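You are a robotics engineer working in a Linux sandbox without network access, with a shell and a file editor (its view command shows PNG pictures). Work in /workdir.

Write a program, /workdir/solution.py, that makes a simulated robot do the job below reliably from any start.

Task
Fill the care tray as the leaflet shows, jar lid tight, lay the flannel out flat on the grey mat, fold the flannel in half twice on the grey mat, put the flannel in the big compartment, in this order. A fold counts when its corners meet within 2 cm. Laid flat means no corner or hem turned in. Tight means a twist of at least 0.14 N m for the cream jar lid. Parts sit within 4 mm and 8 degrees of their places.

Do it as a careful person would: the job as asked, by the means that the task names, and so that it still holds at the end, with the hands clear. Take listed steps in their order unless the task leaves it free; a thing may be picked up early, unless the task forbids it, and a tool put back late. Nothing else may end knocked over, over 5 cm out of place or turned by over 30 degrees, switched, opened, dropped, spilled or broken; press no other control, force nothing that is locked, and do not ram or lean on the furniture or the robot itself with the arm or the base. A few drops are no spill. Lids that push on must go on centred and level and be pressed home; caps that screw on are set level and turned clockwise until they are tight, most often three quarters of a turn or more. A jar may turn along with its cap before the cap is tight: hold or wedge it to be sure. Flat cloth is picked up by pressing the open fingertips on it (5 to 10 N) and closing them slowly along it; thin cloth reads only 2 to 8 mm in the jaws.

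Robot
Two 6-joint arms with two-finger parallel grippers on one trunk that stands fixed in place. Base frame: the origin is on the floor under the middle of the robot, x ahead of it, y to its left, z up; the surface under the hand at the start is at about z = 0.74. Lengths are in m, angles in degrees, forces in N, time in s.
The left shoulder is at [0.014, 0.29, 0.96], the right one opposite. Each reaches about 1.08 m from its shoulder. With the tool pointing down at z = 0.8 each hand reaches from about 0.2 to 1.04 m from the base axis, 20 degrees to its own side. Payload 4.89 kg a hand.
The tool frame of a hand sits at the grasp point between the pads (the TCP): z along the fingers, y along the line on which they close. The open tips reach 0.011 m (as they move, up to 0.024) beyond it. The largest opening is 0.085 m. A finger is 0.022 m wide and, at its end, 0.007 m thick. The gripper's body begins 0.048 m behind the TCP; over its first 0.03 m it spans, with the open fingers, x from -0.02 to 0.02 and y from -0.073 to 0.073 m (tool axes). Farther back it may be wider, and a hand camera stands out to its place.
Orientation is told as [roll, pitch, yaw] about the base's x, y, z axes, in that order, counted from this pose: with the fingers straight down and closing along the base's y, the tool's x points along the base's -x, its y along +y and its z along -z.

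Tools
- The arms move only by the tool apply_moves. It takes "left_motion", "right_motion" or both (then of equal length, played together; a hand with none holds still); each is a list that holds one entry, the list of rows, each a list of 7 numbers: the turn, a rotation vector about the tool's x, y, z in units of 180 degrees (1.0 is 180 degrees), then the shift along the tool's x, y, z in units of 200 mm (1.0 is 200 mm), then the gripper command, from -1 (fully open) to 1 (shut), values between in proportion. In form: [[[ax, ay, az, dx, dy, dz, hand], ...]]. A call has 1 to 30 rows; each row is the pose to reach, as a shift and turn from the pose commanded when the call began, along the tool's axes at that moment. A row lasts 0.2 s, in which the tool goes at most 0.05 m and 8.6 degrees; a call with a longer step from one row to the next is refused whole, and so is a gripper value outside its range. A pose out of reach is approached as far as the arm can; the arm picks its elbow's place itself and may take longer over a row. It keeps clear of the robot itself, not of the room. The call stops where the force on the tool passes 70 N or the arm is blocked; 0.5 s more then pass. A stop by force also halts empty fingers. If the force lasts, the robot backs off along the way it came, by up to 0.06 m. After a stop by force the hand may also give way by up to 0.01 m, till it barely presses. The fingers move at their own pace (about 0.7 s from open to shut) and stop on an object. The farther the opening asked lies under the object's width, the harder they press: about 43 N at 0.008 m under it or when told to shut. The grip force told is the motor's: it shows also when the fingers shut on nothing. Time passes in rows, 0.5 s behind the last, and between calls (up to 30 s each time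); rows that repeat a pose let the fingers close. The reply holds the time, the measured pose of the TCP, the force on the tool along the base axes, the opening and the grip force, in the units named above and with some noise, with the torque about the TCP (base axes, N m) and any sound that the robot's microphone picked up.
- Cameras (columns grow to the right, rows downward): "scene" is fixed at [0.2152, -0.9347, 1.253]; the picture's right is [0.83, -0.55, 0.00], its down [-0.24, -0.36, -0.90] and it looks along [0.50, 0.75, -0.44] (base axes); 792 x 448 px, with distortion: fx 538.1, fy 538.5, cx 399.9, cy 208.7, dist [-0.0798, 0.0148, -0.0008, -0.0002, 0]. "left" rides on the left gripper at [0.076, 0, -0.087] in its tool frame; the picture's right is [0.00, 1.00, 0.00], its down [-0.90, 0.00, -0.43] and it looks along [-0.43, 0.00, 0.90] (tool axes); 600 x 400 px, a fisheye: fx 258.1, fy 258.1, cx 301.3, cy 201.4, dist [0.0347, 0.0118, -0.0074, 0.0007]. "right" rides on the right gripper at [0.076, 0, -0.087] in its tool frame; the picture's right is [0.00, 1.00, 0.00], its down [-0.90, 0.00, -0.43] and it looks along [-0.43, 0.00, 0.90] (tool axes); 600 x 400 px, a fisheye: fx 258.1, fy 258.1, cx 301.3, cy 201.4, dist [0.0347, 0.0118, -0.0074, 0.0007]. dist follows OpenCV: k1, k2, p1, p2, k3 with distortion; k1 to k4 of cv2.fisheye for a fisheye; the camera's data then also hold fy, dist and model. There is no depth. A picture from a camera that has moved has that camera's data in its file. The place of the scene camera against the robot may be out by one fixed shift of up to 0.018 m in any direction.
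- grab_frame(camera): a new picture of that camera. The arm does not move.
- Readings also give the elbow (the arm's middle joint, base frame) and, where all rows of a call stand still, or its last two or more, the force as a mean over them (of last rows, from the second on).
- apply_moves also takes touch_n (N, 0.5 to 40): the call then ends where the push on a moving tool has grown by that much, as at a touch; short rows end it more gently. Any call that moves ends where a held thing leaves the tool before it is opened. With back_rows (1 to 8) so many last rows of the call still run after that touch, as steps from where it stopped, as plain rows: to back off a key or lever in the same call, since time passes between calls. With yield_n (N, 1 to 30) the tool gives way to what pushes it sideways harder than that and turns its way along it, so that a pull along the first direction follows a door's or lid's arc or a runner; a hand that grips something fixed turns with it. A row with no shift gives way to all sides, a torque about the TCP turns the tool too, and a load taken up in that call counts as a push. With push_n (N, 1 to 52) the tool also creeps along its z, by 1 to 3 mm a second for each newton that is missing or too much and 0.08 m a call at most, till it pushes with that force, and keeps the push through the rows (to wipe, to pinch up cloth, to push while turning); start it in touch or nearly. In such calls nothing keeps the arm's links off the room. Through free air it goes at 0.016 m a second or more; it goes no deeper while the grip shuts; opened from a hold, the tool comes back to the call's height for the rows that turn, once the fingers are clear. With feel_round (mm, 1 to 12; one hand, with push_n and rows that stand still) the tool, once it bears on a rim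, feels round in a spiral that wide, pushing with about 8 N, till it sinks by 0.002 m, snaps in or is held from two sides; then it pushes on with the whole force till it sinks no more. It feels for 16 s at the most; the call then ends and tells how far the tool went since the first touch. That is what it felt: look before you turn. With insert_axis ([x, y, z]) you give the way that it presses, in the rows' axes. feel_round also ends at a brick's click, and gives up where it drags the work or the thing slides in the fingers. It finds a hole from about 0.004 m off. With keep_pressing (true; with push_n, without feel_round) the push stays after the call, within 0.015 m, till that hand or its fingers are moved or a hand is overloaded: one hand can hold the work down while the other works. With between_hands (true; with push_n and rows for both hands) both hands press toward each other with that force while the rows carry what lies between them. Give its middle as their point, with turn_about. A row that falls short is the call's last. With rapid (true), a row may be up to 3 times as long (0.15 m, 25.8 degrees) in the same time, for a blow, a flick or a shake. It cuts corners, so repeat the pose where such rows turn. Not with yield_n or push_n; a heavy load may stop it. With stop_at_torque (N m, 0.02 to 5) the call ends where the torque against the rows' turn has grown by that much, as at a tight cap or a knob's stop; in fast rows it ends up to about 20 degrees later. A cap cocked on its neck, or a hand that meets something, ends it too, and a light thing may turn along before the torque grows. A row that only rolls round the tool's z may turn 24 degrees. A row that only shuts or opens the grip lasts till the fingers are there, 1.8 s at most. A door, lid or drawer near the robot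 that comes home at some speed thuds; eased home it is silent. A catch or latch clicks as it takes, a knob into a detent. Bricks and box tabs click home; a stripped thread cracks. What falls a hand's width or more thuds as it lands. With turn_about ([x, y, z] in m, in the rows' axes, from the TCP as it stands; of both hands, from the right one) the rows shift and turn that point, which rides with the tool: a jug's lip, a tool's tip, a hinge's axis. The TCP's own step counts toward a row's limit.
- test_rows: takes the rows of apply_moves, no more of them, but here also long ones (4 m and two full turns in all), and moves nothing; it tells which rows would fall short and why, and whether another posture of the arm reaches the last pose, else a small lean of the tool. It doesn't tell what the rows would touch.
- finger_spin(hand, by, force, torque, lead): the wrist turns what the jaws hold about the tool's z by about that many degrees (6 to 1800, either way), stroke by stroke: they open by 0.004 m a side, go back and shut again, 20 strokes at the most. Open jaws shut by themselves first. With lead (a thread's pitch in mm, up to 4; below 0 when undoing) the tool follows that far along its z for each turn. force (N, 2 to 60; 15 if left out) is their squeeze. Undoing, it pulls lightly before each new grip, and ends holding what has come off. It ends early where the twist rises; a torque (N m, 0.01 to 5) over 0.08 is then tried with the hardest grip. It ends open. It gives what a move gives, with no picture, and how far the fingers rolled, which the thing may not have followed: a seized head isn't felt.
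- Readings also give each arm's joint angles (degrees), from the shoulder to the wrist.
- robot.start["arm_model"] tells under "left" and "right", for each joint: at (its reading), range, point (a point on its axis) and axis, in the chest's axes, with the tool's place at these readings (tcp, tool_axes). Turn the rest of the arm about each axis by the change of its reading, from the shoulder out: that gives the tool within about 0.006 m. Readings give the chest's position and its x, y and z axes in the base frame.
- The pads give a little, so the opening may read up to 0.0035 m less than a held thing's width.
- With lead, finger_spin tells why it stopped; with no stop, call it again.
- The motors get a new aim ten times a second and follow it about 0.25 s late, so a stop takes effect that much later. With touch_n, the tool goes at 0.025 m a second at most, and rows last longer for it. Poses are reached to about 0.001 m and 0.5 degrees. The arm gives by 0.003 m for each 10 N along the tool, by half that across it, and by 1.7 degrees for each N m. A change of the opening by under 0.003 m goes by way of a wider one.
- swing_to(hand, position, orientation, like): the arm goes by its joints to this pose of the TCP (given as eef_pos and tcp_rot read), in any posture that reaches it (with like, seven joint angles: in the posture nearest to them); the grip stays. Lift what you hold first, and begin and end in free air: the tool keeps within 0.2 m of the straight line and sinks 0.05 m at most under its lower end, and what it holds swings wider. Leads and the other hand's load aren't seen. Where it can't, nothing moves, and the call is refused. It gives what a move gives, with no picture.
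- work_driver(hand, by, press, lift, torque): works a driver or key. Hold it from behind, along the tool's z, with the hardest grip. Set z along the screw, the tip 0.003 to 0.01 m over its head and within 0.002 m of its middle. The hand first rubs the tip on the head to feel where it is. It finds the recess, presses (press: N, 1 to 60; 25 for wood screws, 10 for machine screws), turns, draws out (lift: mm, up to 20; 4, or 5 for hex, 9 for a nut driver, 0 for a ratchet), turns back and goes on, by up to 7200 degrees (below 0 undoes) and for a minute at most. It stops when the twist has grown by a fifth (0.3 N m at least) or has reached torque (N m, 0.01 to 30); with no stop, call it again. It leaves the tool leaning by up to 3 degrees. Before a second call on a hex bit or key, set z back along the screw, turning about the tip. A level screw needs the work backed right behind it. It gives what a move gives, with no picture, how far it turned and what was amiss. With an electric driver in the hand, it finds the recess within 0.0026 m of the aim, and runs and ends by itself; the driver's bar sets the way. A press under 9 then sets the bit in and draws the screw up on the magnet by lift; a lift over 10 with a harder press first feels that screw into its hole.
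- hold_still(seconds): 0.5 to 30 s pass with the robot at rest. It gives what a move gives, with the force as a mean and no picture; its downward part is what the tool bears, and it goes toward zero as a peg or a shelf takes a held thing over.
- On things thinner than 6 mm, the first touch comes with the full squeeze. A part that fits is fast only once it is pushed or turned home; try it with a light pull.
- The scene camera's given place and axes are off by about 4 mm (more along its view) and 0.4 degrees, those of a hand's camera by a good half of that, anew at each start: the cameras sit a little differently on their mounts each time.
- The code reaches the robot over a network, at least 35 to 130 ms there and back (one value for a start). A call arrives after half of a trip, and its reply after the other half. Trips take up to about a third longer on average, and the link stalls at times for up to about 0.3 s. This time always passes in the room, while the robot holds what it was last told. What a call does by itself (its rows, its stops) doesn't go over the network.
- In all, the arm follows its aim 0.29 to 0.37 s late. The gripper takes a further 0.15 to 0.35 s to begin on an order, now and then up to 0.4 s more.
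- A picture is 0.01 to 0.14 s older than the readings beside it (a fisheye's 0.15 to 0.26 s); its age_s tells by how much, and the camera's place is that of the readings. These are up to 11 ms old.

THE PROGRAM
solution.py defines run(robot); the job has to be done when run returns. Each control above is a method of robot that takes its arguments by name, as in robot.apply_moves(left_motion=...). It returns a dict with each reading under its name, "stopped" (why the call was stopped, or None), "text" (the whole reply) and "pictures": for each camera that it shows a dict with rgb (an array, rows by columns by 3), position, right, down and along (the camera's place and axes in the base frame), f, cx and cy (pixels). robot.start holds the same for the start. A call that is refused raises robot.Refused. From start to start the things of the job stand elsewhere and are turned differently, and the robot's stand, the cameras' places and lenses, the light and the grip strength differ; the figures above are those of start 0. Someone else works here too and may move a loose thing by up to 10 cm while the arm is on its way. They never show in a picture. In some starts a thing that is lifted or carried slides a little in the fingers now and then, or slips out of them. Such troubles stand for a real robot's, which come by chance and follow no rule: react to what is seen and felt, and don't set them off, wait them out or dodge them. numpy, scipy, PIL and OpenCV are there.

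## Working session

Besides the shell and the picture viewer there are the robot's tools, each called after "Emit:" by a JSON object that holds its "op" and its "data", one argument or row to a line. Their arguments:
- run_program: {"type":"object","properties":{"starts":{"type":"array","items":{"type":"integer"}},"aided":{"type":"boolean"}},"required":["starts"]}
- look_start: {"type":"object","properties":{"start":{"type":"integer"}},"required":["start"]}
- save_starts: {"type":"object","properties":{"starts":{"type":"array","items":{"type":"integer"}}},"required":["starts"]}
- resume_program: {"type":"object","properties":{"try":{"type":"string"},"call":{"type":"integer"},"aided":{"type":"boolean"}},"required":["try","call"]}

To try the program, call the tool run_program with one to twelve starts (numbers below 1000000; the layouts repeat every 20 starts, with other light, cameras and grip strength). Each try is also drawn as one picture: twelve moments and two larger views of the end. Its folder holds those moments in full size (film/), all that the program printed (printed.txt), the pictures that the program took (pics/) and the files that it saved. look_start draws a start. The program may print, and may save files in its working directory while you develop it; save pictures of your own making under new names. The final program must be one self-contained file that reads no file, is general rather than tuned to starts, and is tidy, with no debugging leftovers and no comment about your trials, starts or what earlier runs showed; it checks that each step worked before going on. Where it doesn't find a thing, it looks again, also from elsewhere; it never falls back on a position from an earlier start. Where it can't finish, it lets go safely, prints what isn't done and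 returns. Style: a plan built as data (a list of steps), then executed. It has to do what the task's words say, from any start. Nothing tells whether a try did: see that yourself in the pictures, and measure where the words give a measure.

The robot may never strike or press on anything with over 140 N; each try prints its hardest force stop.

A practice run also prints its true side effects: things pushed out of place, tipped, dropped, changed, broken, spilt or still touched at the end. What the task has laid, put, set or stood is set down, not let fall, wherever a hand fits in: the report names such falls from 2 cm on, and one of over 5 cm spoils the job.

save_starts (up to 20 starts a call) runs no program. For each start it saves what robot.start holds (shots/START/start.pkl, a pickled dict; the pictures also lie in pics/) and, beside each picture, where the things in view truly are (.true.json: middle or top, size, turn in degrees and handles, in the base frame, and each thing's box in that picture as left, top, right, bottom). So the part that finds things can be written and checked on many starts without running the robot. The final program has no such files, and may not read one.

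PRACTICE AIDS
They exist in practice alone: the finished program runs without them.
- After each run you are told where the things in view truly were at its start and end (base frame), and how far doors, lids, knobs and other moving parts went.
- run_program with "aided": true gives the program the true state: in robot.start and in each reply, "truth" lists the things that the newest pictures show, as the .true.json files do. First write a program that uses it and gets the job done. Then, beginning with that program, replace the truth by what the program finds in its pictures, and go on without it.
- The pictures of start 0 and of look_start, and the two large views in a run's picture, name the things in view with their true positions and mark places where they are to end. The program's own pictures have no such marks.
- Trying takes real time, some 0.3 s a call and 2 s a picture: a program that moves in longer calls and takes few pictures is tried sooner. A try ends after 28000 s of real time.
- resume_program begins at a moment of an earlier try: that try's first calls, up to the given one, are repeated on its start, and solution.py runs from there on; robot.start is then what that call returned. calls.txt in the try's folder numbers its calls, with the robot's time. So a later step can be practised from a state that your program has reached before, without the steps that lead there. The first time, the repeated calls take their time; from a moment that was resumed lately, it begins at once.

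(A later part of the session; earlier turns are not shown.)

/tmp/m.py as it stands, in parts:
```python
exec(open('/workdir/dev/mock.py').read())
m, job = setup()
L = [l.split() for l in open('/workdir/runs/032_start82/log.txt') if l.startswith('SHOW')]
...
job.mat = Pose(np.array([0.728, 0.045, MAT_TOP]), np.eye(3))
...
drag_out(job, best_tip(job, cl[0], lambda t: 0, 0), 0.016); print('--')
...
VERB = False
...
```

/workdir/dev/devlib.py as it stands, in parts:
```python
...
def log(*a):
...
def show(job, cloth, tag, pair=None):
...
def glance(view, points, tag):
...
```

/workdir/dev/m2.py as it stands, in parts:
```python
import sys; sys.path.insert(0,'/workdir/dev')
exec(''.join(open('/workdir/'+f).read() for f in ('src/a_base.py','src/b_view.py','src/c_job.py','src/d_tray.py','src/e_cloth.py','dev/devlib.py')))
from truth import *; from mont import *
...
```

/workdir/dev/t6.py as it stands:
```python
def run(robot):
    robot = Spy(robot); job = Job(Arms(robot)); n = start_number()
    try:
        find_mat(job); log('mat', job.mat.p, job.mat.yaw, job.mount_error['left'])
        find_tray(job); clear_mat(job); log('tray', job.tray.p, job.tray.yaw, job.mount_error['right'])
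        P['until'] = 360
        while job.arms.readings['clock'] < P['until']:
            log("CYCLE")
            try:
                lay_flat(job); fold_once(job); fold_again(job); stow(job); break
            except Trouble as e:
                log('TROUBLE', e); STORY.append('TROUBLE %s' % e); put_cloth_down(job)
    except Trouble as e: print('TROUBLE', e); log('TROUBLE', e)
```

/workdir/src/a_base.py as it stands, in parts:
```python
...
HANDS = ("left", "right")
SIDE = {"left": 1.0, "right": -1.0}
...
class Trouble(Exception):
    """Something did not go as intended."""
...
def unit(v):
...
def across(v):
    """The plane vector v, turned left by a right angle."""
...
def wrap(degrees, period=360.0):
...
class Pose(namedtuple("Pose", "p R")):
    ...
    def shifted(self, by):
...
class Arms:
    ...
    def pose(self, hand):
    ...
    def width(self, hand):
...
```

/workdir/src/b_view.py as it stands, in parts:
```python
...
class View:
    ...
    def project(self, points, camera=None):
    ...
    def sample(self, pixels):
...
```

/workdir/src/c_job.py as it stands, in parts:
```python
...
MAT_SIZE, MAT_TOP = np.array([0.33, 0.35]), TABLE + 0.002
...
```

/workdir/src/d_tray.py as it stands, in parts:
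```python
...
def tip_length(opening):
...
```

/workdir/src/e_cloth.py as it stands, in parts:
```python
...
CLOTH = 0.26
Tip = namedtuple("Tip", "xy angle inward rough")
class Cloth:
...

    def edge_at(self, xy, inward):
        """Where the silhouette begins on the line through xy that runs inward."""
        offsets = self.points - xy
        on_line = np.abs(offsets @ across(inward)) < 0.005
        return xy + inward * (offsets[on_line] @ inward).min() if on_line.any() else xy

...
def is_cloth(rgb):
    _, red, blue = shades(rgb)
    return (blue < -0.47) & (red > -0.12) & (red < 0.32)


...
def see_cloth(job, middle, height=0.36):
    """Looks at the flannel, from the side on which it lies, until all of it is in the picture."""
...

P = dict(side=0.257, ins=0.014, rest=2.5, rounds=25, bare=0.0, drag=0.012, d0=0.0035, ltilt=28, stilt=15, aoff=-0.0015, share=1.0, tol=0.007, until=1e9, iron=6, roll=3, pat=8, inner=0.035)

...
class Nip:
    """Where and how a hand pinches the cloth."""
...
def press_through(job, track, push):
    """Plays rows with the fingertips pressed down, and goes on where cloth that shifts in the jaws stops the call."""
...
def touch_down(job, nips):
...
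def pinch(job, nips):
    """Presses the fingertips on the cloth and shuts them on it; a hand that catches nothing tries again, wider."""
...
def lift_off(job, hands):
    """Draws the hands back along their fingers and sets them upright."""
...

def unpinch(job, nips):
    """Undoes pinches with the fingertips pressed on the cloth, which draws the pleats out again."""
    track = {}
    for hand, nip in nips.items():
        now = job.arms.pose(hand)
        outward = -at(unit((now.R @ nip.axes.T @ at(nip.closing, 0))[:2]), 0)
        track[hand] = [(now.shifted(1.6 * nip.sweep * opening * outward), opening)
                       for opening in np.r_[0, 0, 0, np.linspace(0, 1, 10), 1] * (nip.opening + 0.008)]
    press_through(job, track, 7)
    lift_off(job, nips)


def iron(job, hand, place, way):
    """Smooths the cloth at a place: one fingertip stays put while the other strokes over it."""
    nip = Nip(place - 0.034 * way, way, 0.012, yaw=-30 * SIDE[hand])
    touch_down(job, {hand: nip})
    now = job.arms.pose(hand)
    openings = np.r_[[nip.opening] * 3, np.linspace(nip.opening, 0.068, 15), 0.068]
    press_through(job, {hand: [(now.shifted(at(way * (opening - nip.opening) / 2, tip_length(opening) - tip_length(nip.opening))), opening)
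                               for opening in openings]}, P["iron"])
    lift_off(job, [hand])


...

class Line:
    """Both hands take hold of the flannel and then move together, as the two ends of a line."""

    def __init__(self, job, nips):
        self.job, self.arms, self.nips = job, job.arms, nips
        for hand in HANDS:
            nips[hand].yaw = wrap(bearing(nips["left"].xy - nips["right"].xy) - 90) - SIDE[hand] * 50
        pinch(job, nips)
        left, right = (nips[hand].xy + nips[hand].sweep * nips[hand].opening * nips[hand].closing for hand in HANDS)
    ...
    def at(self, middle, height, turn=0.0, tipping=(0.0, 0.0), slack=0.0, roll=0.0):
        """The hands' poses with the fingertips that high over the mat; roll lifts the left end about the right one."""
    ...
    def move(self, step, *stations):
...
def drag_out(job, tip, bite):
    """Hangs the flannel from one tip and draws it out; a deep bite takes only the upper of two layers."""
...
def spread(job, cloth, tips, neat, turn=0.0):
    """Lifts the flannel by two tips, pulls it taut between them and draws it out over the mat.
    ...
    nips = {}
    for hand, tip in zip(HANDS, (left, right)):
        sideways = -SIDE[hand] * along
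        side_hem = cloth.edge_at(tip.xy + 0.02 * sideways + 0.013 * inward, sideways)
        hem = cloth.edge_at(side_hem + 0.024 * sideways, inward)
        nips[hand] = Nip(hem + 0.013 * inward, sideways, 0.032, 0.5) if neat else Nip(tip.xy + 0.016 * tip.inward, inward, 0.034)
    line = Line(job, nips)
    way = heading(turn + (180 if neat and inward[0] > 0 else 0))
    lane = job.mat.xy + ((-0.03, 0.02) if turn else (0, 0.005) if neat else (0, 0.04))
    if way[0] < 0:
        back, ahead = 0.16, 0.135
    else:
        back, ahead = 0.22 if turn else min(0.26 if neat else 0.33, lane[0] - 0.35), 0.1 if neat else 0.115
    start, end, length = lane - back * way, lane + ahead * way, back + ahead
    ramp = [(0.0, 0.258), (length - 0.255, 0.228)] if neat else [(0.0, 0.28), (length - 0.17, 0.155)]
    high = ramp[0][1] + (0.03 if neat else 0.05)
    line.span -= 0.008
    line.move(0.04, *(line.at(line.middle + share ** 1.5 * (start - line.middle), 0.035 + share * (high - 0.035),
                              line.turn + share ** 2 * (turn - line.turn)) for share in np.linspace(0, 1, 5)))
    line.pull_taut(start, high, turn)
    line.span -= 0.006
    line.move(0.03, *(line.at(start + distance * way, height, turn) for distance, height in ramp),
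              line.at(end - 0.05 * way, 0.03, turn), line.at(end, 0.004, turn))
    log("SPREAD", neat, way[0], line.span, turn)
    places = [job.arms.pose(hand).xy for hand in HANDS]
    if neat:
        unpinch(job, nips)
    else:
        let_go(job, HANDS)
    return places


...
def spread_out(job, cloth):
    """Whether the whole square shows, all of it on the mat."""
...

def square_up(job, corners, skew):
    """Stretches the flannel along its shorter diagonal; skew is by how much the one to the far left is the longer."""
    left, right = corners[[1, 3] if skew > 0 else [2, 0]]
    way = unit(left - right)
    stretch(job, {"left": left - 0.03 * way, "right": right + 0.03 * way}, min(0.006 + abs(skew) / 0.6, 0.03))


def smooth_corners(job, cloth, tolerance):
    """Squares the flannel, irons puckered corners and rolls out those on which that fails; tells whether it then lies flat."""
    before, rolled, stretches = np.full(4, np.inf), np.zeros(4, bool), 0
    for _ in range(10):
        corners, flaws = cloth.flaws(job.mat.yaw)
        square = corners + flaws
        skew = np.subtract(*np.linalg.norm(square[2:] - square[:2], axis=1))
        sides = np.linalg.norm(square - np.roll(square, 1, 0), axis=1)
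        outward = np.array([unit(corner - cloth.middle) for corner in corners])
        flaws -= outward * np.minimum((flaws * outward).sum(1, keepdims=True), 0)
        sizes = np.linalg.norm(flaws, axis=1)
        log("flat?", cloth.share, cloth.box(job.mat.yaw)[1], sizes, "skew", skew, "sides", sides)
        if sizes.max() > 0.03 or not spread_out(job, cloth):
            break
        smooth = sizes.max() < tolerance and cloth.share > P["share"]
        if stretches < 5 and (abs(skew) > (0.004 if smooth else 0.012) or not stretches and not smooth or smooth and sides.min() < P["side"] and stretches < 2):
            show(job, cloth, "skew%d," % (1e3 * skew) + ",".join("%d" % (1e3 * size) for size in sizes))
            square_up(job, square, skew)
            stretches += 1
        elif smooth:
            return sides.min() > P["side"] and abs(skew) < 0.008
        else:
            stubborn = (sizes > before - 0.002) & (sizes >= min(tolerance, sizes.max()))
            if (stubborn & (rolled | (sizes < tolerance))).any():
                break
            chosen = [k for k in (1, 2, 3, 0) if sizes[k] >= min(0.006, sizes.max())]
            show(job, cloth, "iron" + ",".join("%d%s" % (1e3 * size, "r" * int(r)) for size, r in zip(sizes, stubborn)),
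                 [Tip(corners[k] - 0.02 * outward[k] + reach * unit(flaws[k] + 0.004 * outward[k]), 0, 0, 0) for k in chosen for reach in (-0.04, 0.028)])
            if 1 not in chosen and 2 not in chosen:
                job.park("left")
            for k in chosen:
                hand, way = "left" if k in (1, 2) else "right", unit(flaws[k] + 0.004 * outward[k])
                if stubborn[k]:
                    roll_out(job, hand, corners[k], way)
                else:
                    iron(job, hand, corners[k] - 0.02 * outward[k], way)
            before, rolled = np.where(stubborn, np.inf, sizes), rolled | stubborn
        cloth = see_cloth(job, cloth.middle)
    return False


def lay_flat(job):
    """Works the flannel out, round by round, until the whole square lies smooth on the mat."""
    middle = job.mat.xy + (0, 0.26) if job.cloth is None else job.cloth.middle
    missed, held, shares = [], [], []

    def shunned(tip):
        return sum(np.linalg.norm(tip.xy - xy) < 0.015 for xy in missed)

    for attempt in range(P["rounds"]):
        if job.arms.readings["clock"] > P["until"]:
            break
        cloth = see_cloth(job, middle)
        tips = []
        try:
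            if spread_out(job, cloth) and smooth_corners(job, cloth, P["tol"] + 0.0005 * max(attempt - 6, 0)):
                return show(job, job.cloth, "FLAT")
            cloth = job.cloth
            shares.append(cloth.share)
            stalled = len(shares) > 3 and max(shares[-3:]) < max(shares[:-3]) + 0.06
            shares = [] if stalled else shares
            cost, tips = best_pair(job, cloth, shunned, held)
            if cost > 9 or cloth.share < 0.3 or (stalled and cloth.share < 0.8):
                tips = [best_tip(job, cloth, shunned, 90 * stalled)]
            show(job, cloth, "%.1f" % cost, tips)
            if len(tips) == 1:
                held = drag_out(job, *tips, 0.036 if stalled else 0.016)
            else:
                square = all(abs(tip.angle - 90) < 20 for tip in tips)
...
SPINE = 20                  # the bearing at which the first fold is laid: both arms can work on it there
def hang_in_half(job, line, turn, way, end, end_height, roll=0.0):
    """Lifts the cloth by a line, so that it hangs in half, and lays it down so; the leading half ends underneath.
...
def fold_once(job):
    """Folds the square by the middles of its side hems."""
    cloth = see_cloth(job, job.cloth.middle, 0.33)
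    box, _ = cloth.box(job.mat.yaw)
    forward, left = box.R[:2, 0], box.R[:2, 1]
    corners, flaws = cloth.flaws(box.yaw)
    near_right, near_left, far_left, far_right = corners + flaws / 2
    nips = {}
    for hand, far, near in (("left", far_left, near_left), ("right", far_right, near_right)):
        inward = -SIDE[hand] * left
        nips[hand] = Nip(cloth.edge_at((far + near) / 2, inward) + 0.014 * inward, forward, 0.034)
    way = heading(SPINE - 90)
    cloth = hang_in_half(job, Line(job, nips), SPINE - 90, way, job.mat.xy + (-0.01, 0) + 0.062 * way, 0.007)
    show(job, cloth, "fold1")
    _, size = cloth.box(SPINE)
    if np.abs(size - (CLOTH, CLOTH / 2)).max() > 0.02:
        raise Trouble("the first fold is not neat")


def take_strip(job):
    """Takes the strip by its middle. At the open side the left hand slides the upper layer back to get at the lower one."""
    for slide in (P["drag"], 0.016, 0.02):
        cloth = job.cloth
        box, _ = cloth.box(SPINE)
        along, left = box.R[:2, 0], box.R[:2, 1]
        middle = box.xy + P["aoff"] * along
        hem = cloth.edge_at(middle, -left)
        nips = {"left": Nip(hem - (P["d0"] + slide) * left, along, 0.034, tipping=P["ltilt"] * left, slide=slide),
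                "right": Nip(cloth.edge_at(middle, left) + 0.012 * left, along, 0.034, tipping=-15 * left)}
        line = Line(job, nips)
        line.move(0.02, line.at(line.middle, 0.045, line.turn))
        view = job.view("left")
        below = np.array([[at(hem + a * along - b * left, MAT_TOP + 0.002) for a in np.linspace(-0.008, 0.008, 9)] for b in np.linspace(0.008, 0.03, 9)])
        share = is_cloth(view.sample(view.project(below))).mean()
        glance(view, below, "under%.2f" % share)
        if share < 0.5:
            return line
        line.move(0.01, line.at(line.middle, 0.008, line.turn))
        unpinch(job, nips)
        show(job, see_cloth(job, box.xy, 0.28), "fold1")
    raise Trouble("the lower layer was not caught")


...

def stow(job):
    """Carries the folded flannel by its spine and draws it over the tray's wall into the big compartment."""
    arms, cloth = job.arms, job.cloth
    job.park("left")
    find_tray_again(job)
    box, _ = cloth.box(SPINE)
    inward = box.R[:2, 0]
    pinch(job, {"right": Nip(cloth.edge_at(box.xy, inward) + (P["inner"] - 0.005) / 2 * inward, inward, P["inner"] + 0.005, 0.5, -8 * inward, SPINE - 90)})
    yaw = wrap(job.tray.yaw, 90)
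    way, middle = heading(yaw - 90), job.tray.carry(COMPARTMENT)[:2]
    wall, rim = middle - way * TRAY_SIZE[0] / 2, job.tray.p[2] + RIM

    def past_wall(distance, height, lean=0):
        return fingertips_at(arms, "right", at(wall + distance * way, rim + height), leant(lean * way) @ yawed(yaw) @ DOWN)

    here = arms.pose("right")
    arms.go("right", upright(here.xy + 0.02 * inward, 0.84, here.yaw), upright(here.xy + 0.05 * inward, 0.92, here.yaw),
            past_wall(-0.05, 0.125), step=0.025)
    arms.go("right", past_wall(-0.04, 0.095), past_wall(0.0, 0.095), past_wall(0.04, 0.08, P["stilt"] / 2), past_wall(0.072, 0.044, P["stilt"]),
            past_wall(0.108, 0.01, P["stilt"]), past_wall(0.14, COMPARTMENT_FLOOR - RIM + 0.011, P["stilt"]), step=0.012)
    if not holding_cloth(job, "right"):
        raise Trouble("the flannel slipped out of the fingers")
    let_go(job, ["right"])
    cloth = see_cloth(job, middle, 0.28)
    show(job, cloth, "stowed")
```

```bash
cd /workdir && cp src/e_cloth.py dev/e_cloth_052.py && python3 - <<'EOF'
s = open('src/e_cloth.py').read()
def cut(a, b, new):
    global s
    i = s.index(a); j = s.index(b, i) if b else len(s)
    s = s[:i] + new + s[j:]

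s = s.replace("(red > -0.12) & (red < 0.32)", "(red > -0.25) & (red < 0.32)")
s = s.replace('''    def edge_at(self, xy, inward):''', '''    def extent(self, forward):
        """The length and width over all, with whatever sticks out."""
        return np.ptp(self.outline @ self.box(forward)[0].R[:2, :2], axis=0)

    def edge_at(self, xy, inward):''')

cut('def iron(job', 'class Line', '''def iron(job, strokes, stretch):
    """Presses the hands on two places of the cloth, draws them apart, and smooths each with a stroke of one fingertip."""
    nips = {hand: Nip(place - 0.034 * way, way, 0.012, yaw=-30 * SIDE[hand]) for hand, (place, way) in strokes.items()}
    touch_down(job, nips)
    apart, track = unit(nips["left"].xy - nips["right"].xy), {}
    for hand, nip in nips.items():
        poses = [job.arms.pose(hand).shifted(at(SIDE[hand] * apart * share * stretch / 2, 0))
                 for share in (0, 0, 0, 0, 0.25, 0.5, 0.75, 1, 1)]
        track[hand] = [(pose, nip.opening) for pose in poses]
        track[hand] += [(poses[-1].shifted(at(nip.closing * (opening - nip.opening) / 2, tip_length(opening) - tip_length(nip.opening))), opening)
                        for opening in [*np.linspace(nip.opening, 0.068, 15), 0.068]]
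    press_through(job, track, P["iron"])
    lift_off(job, HANDS)


def roll_out(job, hand, corner, way):
    """Brings out a corner that is turned under, by drawing the cloth above it inward and part of the way back."""
    nip = Nip(corner, across(way), 0.007, yaw=-30 * SIDE[hand])
    touch_down(job, {hand: nip})
    now = job.arms.pose(hand)
    path = np.r_[0, 0, 0, np.linspace(0, -0.028, 12), -0.028, np.linspace(-0.028, -0.012, 7), -0.012]
    press_through(job, {hand: [(now.shifted(at(way * distance, 0)), nip.opening) for distance in path]}, 8)
    lift_off(job, [hand])


''')

cut('def square_up', 'def lay_flat', '''def smooth_corners(job, cloth, tolerance):
    """Irons the flannel square along its diagonals and rolls out stubborn corners; tells whether it then lies flat."""
    before, rolled = np.full(4, np.inf), np.zeros(4, bool)
    for attempt in range(7):
        corners, flaws = cloth.flaws(job.mat.yaw)
        square = corners + flaws
        diagonals = np.linalg.norm(square[2:] - square[:2], axis=1)
        short = diagonals.max() - diagonals
        sides = np.linalg.norm(square - np.roll(square, 1, 0), axis=1)
        outward = np.array([unit(corner - cloth.middle) for corner in corners])
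        flaws -= outward * np.minimum((flaws * outward).sum(1, keepdims=True), 0)
        sizes = np.linalg.norm(flaws, axis=1)
        log("flat?", cloth.share, cloth.box(job.mat.yaw)[1], sizes, "short", short, "sides", sides)
        if sizes.max() > 0.03 or not spread_out(job, cloth):
            break
        poor = sizes >= tolerance
        whole = cloth.share > P["share"] and sides.min() > P["side"]
        if attempt and whole and not poor.any() and short.max() < 0.004 + 0.001 * attempt:
            return True
        stubborn = poor & (sizes > before - 0.002)
        if (stubborn & rolled).any() or (attempt > 1 and not whole and not poor.any()):
            break
        ways = [unit(flaw + 0.006 * out) for flaw, out in zip(flaws, outward)]
        show(job, cloth, "iron" + ",".join("%d%s" % (1e3 * size, "r" * int(r)) for size, r in zip(sizes, stubborn)) + "k%d" % (1e3 * (short[0] - short[1])))
        for k in np.flatnonzero(stubborn):
            roll_out(job, "left" if k in (1, 2) else "right", corners[k], ways[k])
        for k in np.argsort(short):
            ends = dict(zip(HANDS, (1, 3) if k else (2, 0)))
            if not attempt or not whole or poor[k::2].any() or short[k] > 0.004:
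                iron(job, {hand: (corners[end] - 0.02 * outward[end], ways[end]) for hand, end in ends.items()},
                     min(0.004 + short[k], 0.017))
        before, rolled = np.where(stubborn, np.inf, sizes), rolled | stubborn
        cloth = see_cloth(job, cloth.middle)
    return False


''')

s = s.replace("lane = job.mat.xy + ((-0.03, 0.02) if turn else", "lane = job.mat.xy + ((min(-0.03, 0.63 - job.mat.p[0]), 0.02) if turn else")
s = s.replace('''            stalled = len(shares) > 3 and max(shares[-3:]) < max(shares[:-3]) + 0.06
''', '''            patience = 2 if cloth.share > 0.9 else 3
            stalled = len(shares) > patience and max(shares[-patience:]) < max(shares[:-patience]) + 0.06
''')
s = s.replace('''    middle = job.mat.xy + (0, 0.26) if job.cloth is None else job.cloth.middle
''', '''    middle = job.mat.xy + (0, 0.26) if job.cloth is None else job.cloth.middle
''')

cut('''    _, size = cloth.box(SPINE)
    if np.abs(size - (CLOTH, CLOTH / 2))''', 'def stow', '''    excess = cloth.extent(SPINE) - (CLOTH, CLOTH / 2)
    if (excess > (0.016, 0.011)).any() or cloth.share < 0.5:
        open_strip(job)
        raise Trouble("the first fold is not neat")


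def open_strip(job):
    """Undoes the first fold: spreads the flannel by the corners of the upper layer."""
    if job.arms.readings["clock"] > P["until"]: return
    cloth = job.cloth
    corners = cloth.corners(cloth.box(SPINE)[0].yaw)[1:3]
    spread(job, cloth, [Tip(corner, 90, unit(cloth.middle - corner), 0) for corner in corners], True)


def open_square(job):
    """Undoes both folds: draws the flannel out by the corner of the top layer."""
    if job.arms.readings["clock"] > P["until"]: return
    cloth = job.cloth
    corner = cloth.corners(cloth.box(SPINE)[0].yaw)[2]
    drag_out(job, Tip(corner, 90, unit(cloth.middle - corner), 0), 0.04)


def fold_again(job):
    """Folds the strip by its middle. At the open side the left hand slides the upper layer back to get at the lower one."""
    cloth = job.cloth
    box, _ = cloth.box(SPINE)
    along, left = box.R[:2, 0], box.R[:2, 1]
    middle = box.xy + P["aoff"] * along
    hem = cloth.edge_at(middle, -left)
    nips = {"left": Nip(hem - (P["d0"] + P["drag"]) * left, along, 0.034, tipping=P["ltilt"] * left, slide=P["drag"]),
            "right": Nip(cloth.edge_at(middle, left) + 0.012 * left, along, 0.034, tipping=-15 * left)}
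    line = Line(job, nips)
    line.move(0.02, line.at(line.middle, 0.045, line.turn))
    view = job.view("left")
    below = np.array([[at(hem + a * along - b * left, MAT_TOP + 0.002) for a in np.linspace(-0.008, 0.008, 9)] for b in np.linspace(0.008, 0.03, 9)])
    share = is_cloth(view.sample(view.project(below))).mean()
    glance(view, below, "under%.2f" % share)
    if share > 0.15:
        line.move(0.01, line.at(line.middle, 0.008, line.turn))
        unpinch(job, nips)
        see_cloth(job, box.xy, 0.28)
        open_strip(job)
        raise Trouble("the lower layer was not caught")
    cloth = hang_in_half(job, line, box.yaw, -along, job.mat.xy - 0.1 * along, 0.014, P["roll"])
    show(job, cloth, "fold2")
    if cloth.extent(SPINE).max() > 0.1435:
        open_square(job)
        raise Trouble("the second fold is not neat")


''')

cut('''    box, _ = cloth.box(SPINE)
    inward = box.R[:2, 0]''', '    yaw = wrap(job.tray.yaw, 90)', '''    for attempt in range(4):
        box, _ = cloth.box(SPINE)
        inward = box.R[:2, 0]
        spine = cloth.edge_at(box.xy + (0, 0.012, -0.012, 0)[attempt] * across(inward), inward)
        nips = {"right": Nip(spine + (P["inner"] - 0.005) / 2 * inward, inward, P["inner"] + 0.005, P["sweep"], -8 * inward, SPINE - 90)}
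        pinch(job, nips)
        log("HANG", 0.0, arms.width("right"))
        if 0.0028 < arms.width("right") < 0.0055 or attempt == 3:
            break
        unpinch(job, nips)
        cloth = see_cloth(job, box.xy, 0.28)
        show(job, cloth, "fold2")
''')
s = s.replace("aoff=-0.0015", "aoff=-0.0007, sweep=0.58").replace("1.6 * nip.sweep * opening * outward", "(0.5 + 0.3 * neat) * opening * outward").replace("def unpinch(job, nips):", "def unpinch(job, nips, neat=False):")
s = s.replace("(0.5 + 0.3 * neat) * opening", "(nip.sweep + 0.3 * neat) * opening").replace("    if neat:\n        unpinch(job, nips)", "    if neat:\n        unpinch(job, nips, neat)")
open('src/e_cloth.py', 'w').write(s)
EOF
sed -i "s/P\['until'\] = 360/P['until'] = 430/" dev/t6.py; dev/mk t6 && python3 /tmp/m.py
```

```text
--
--
False
ok
the first fold is not neat
the lower layer was not caught
```

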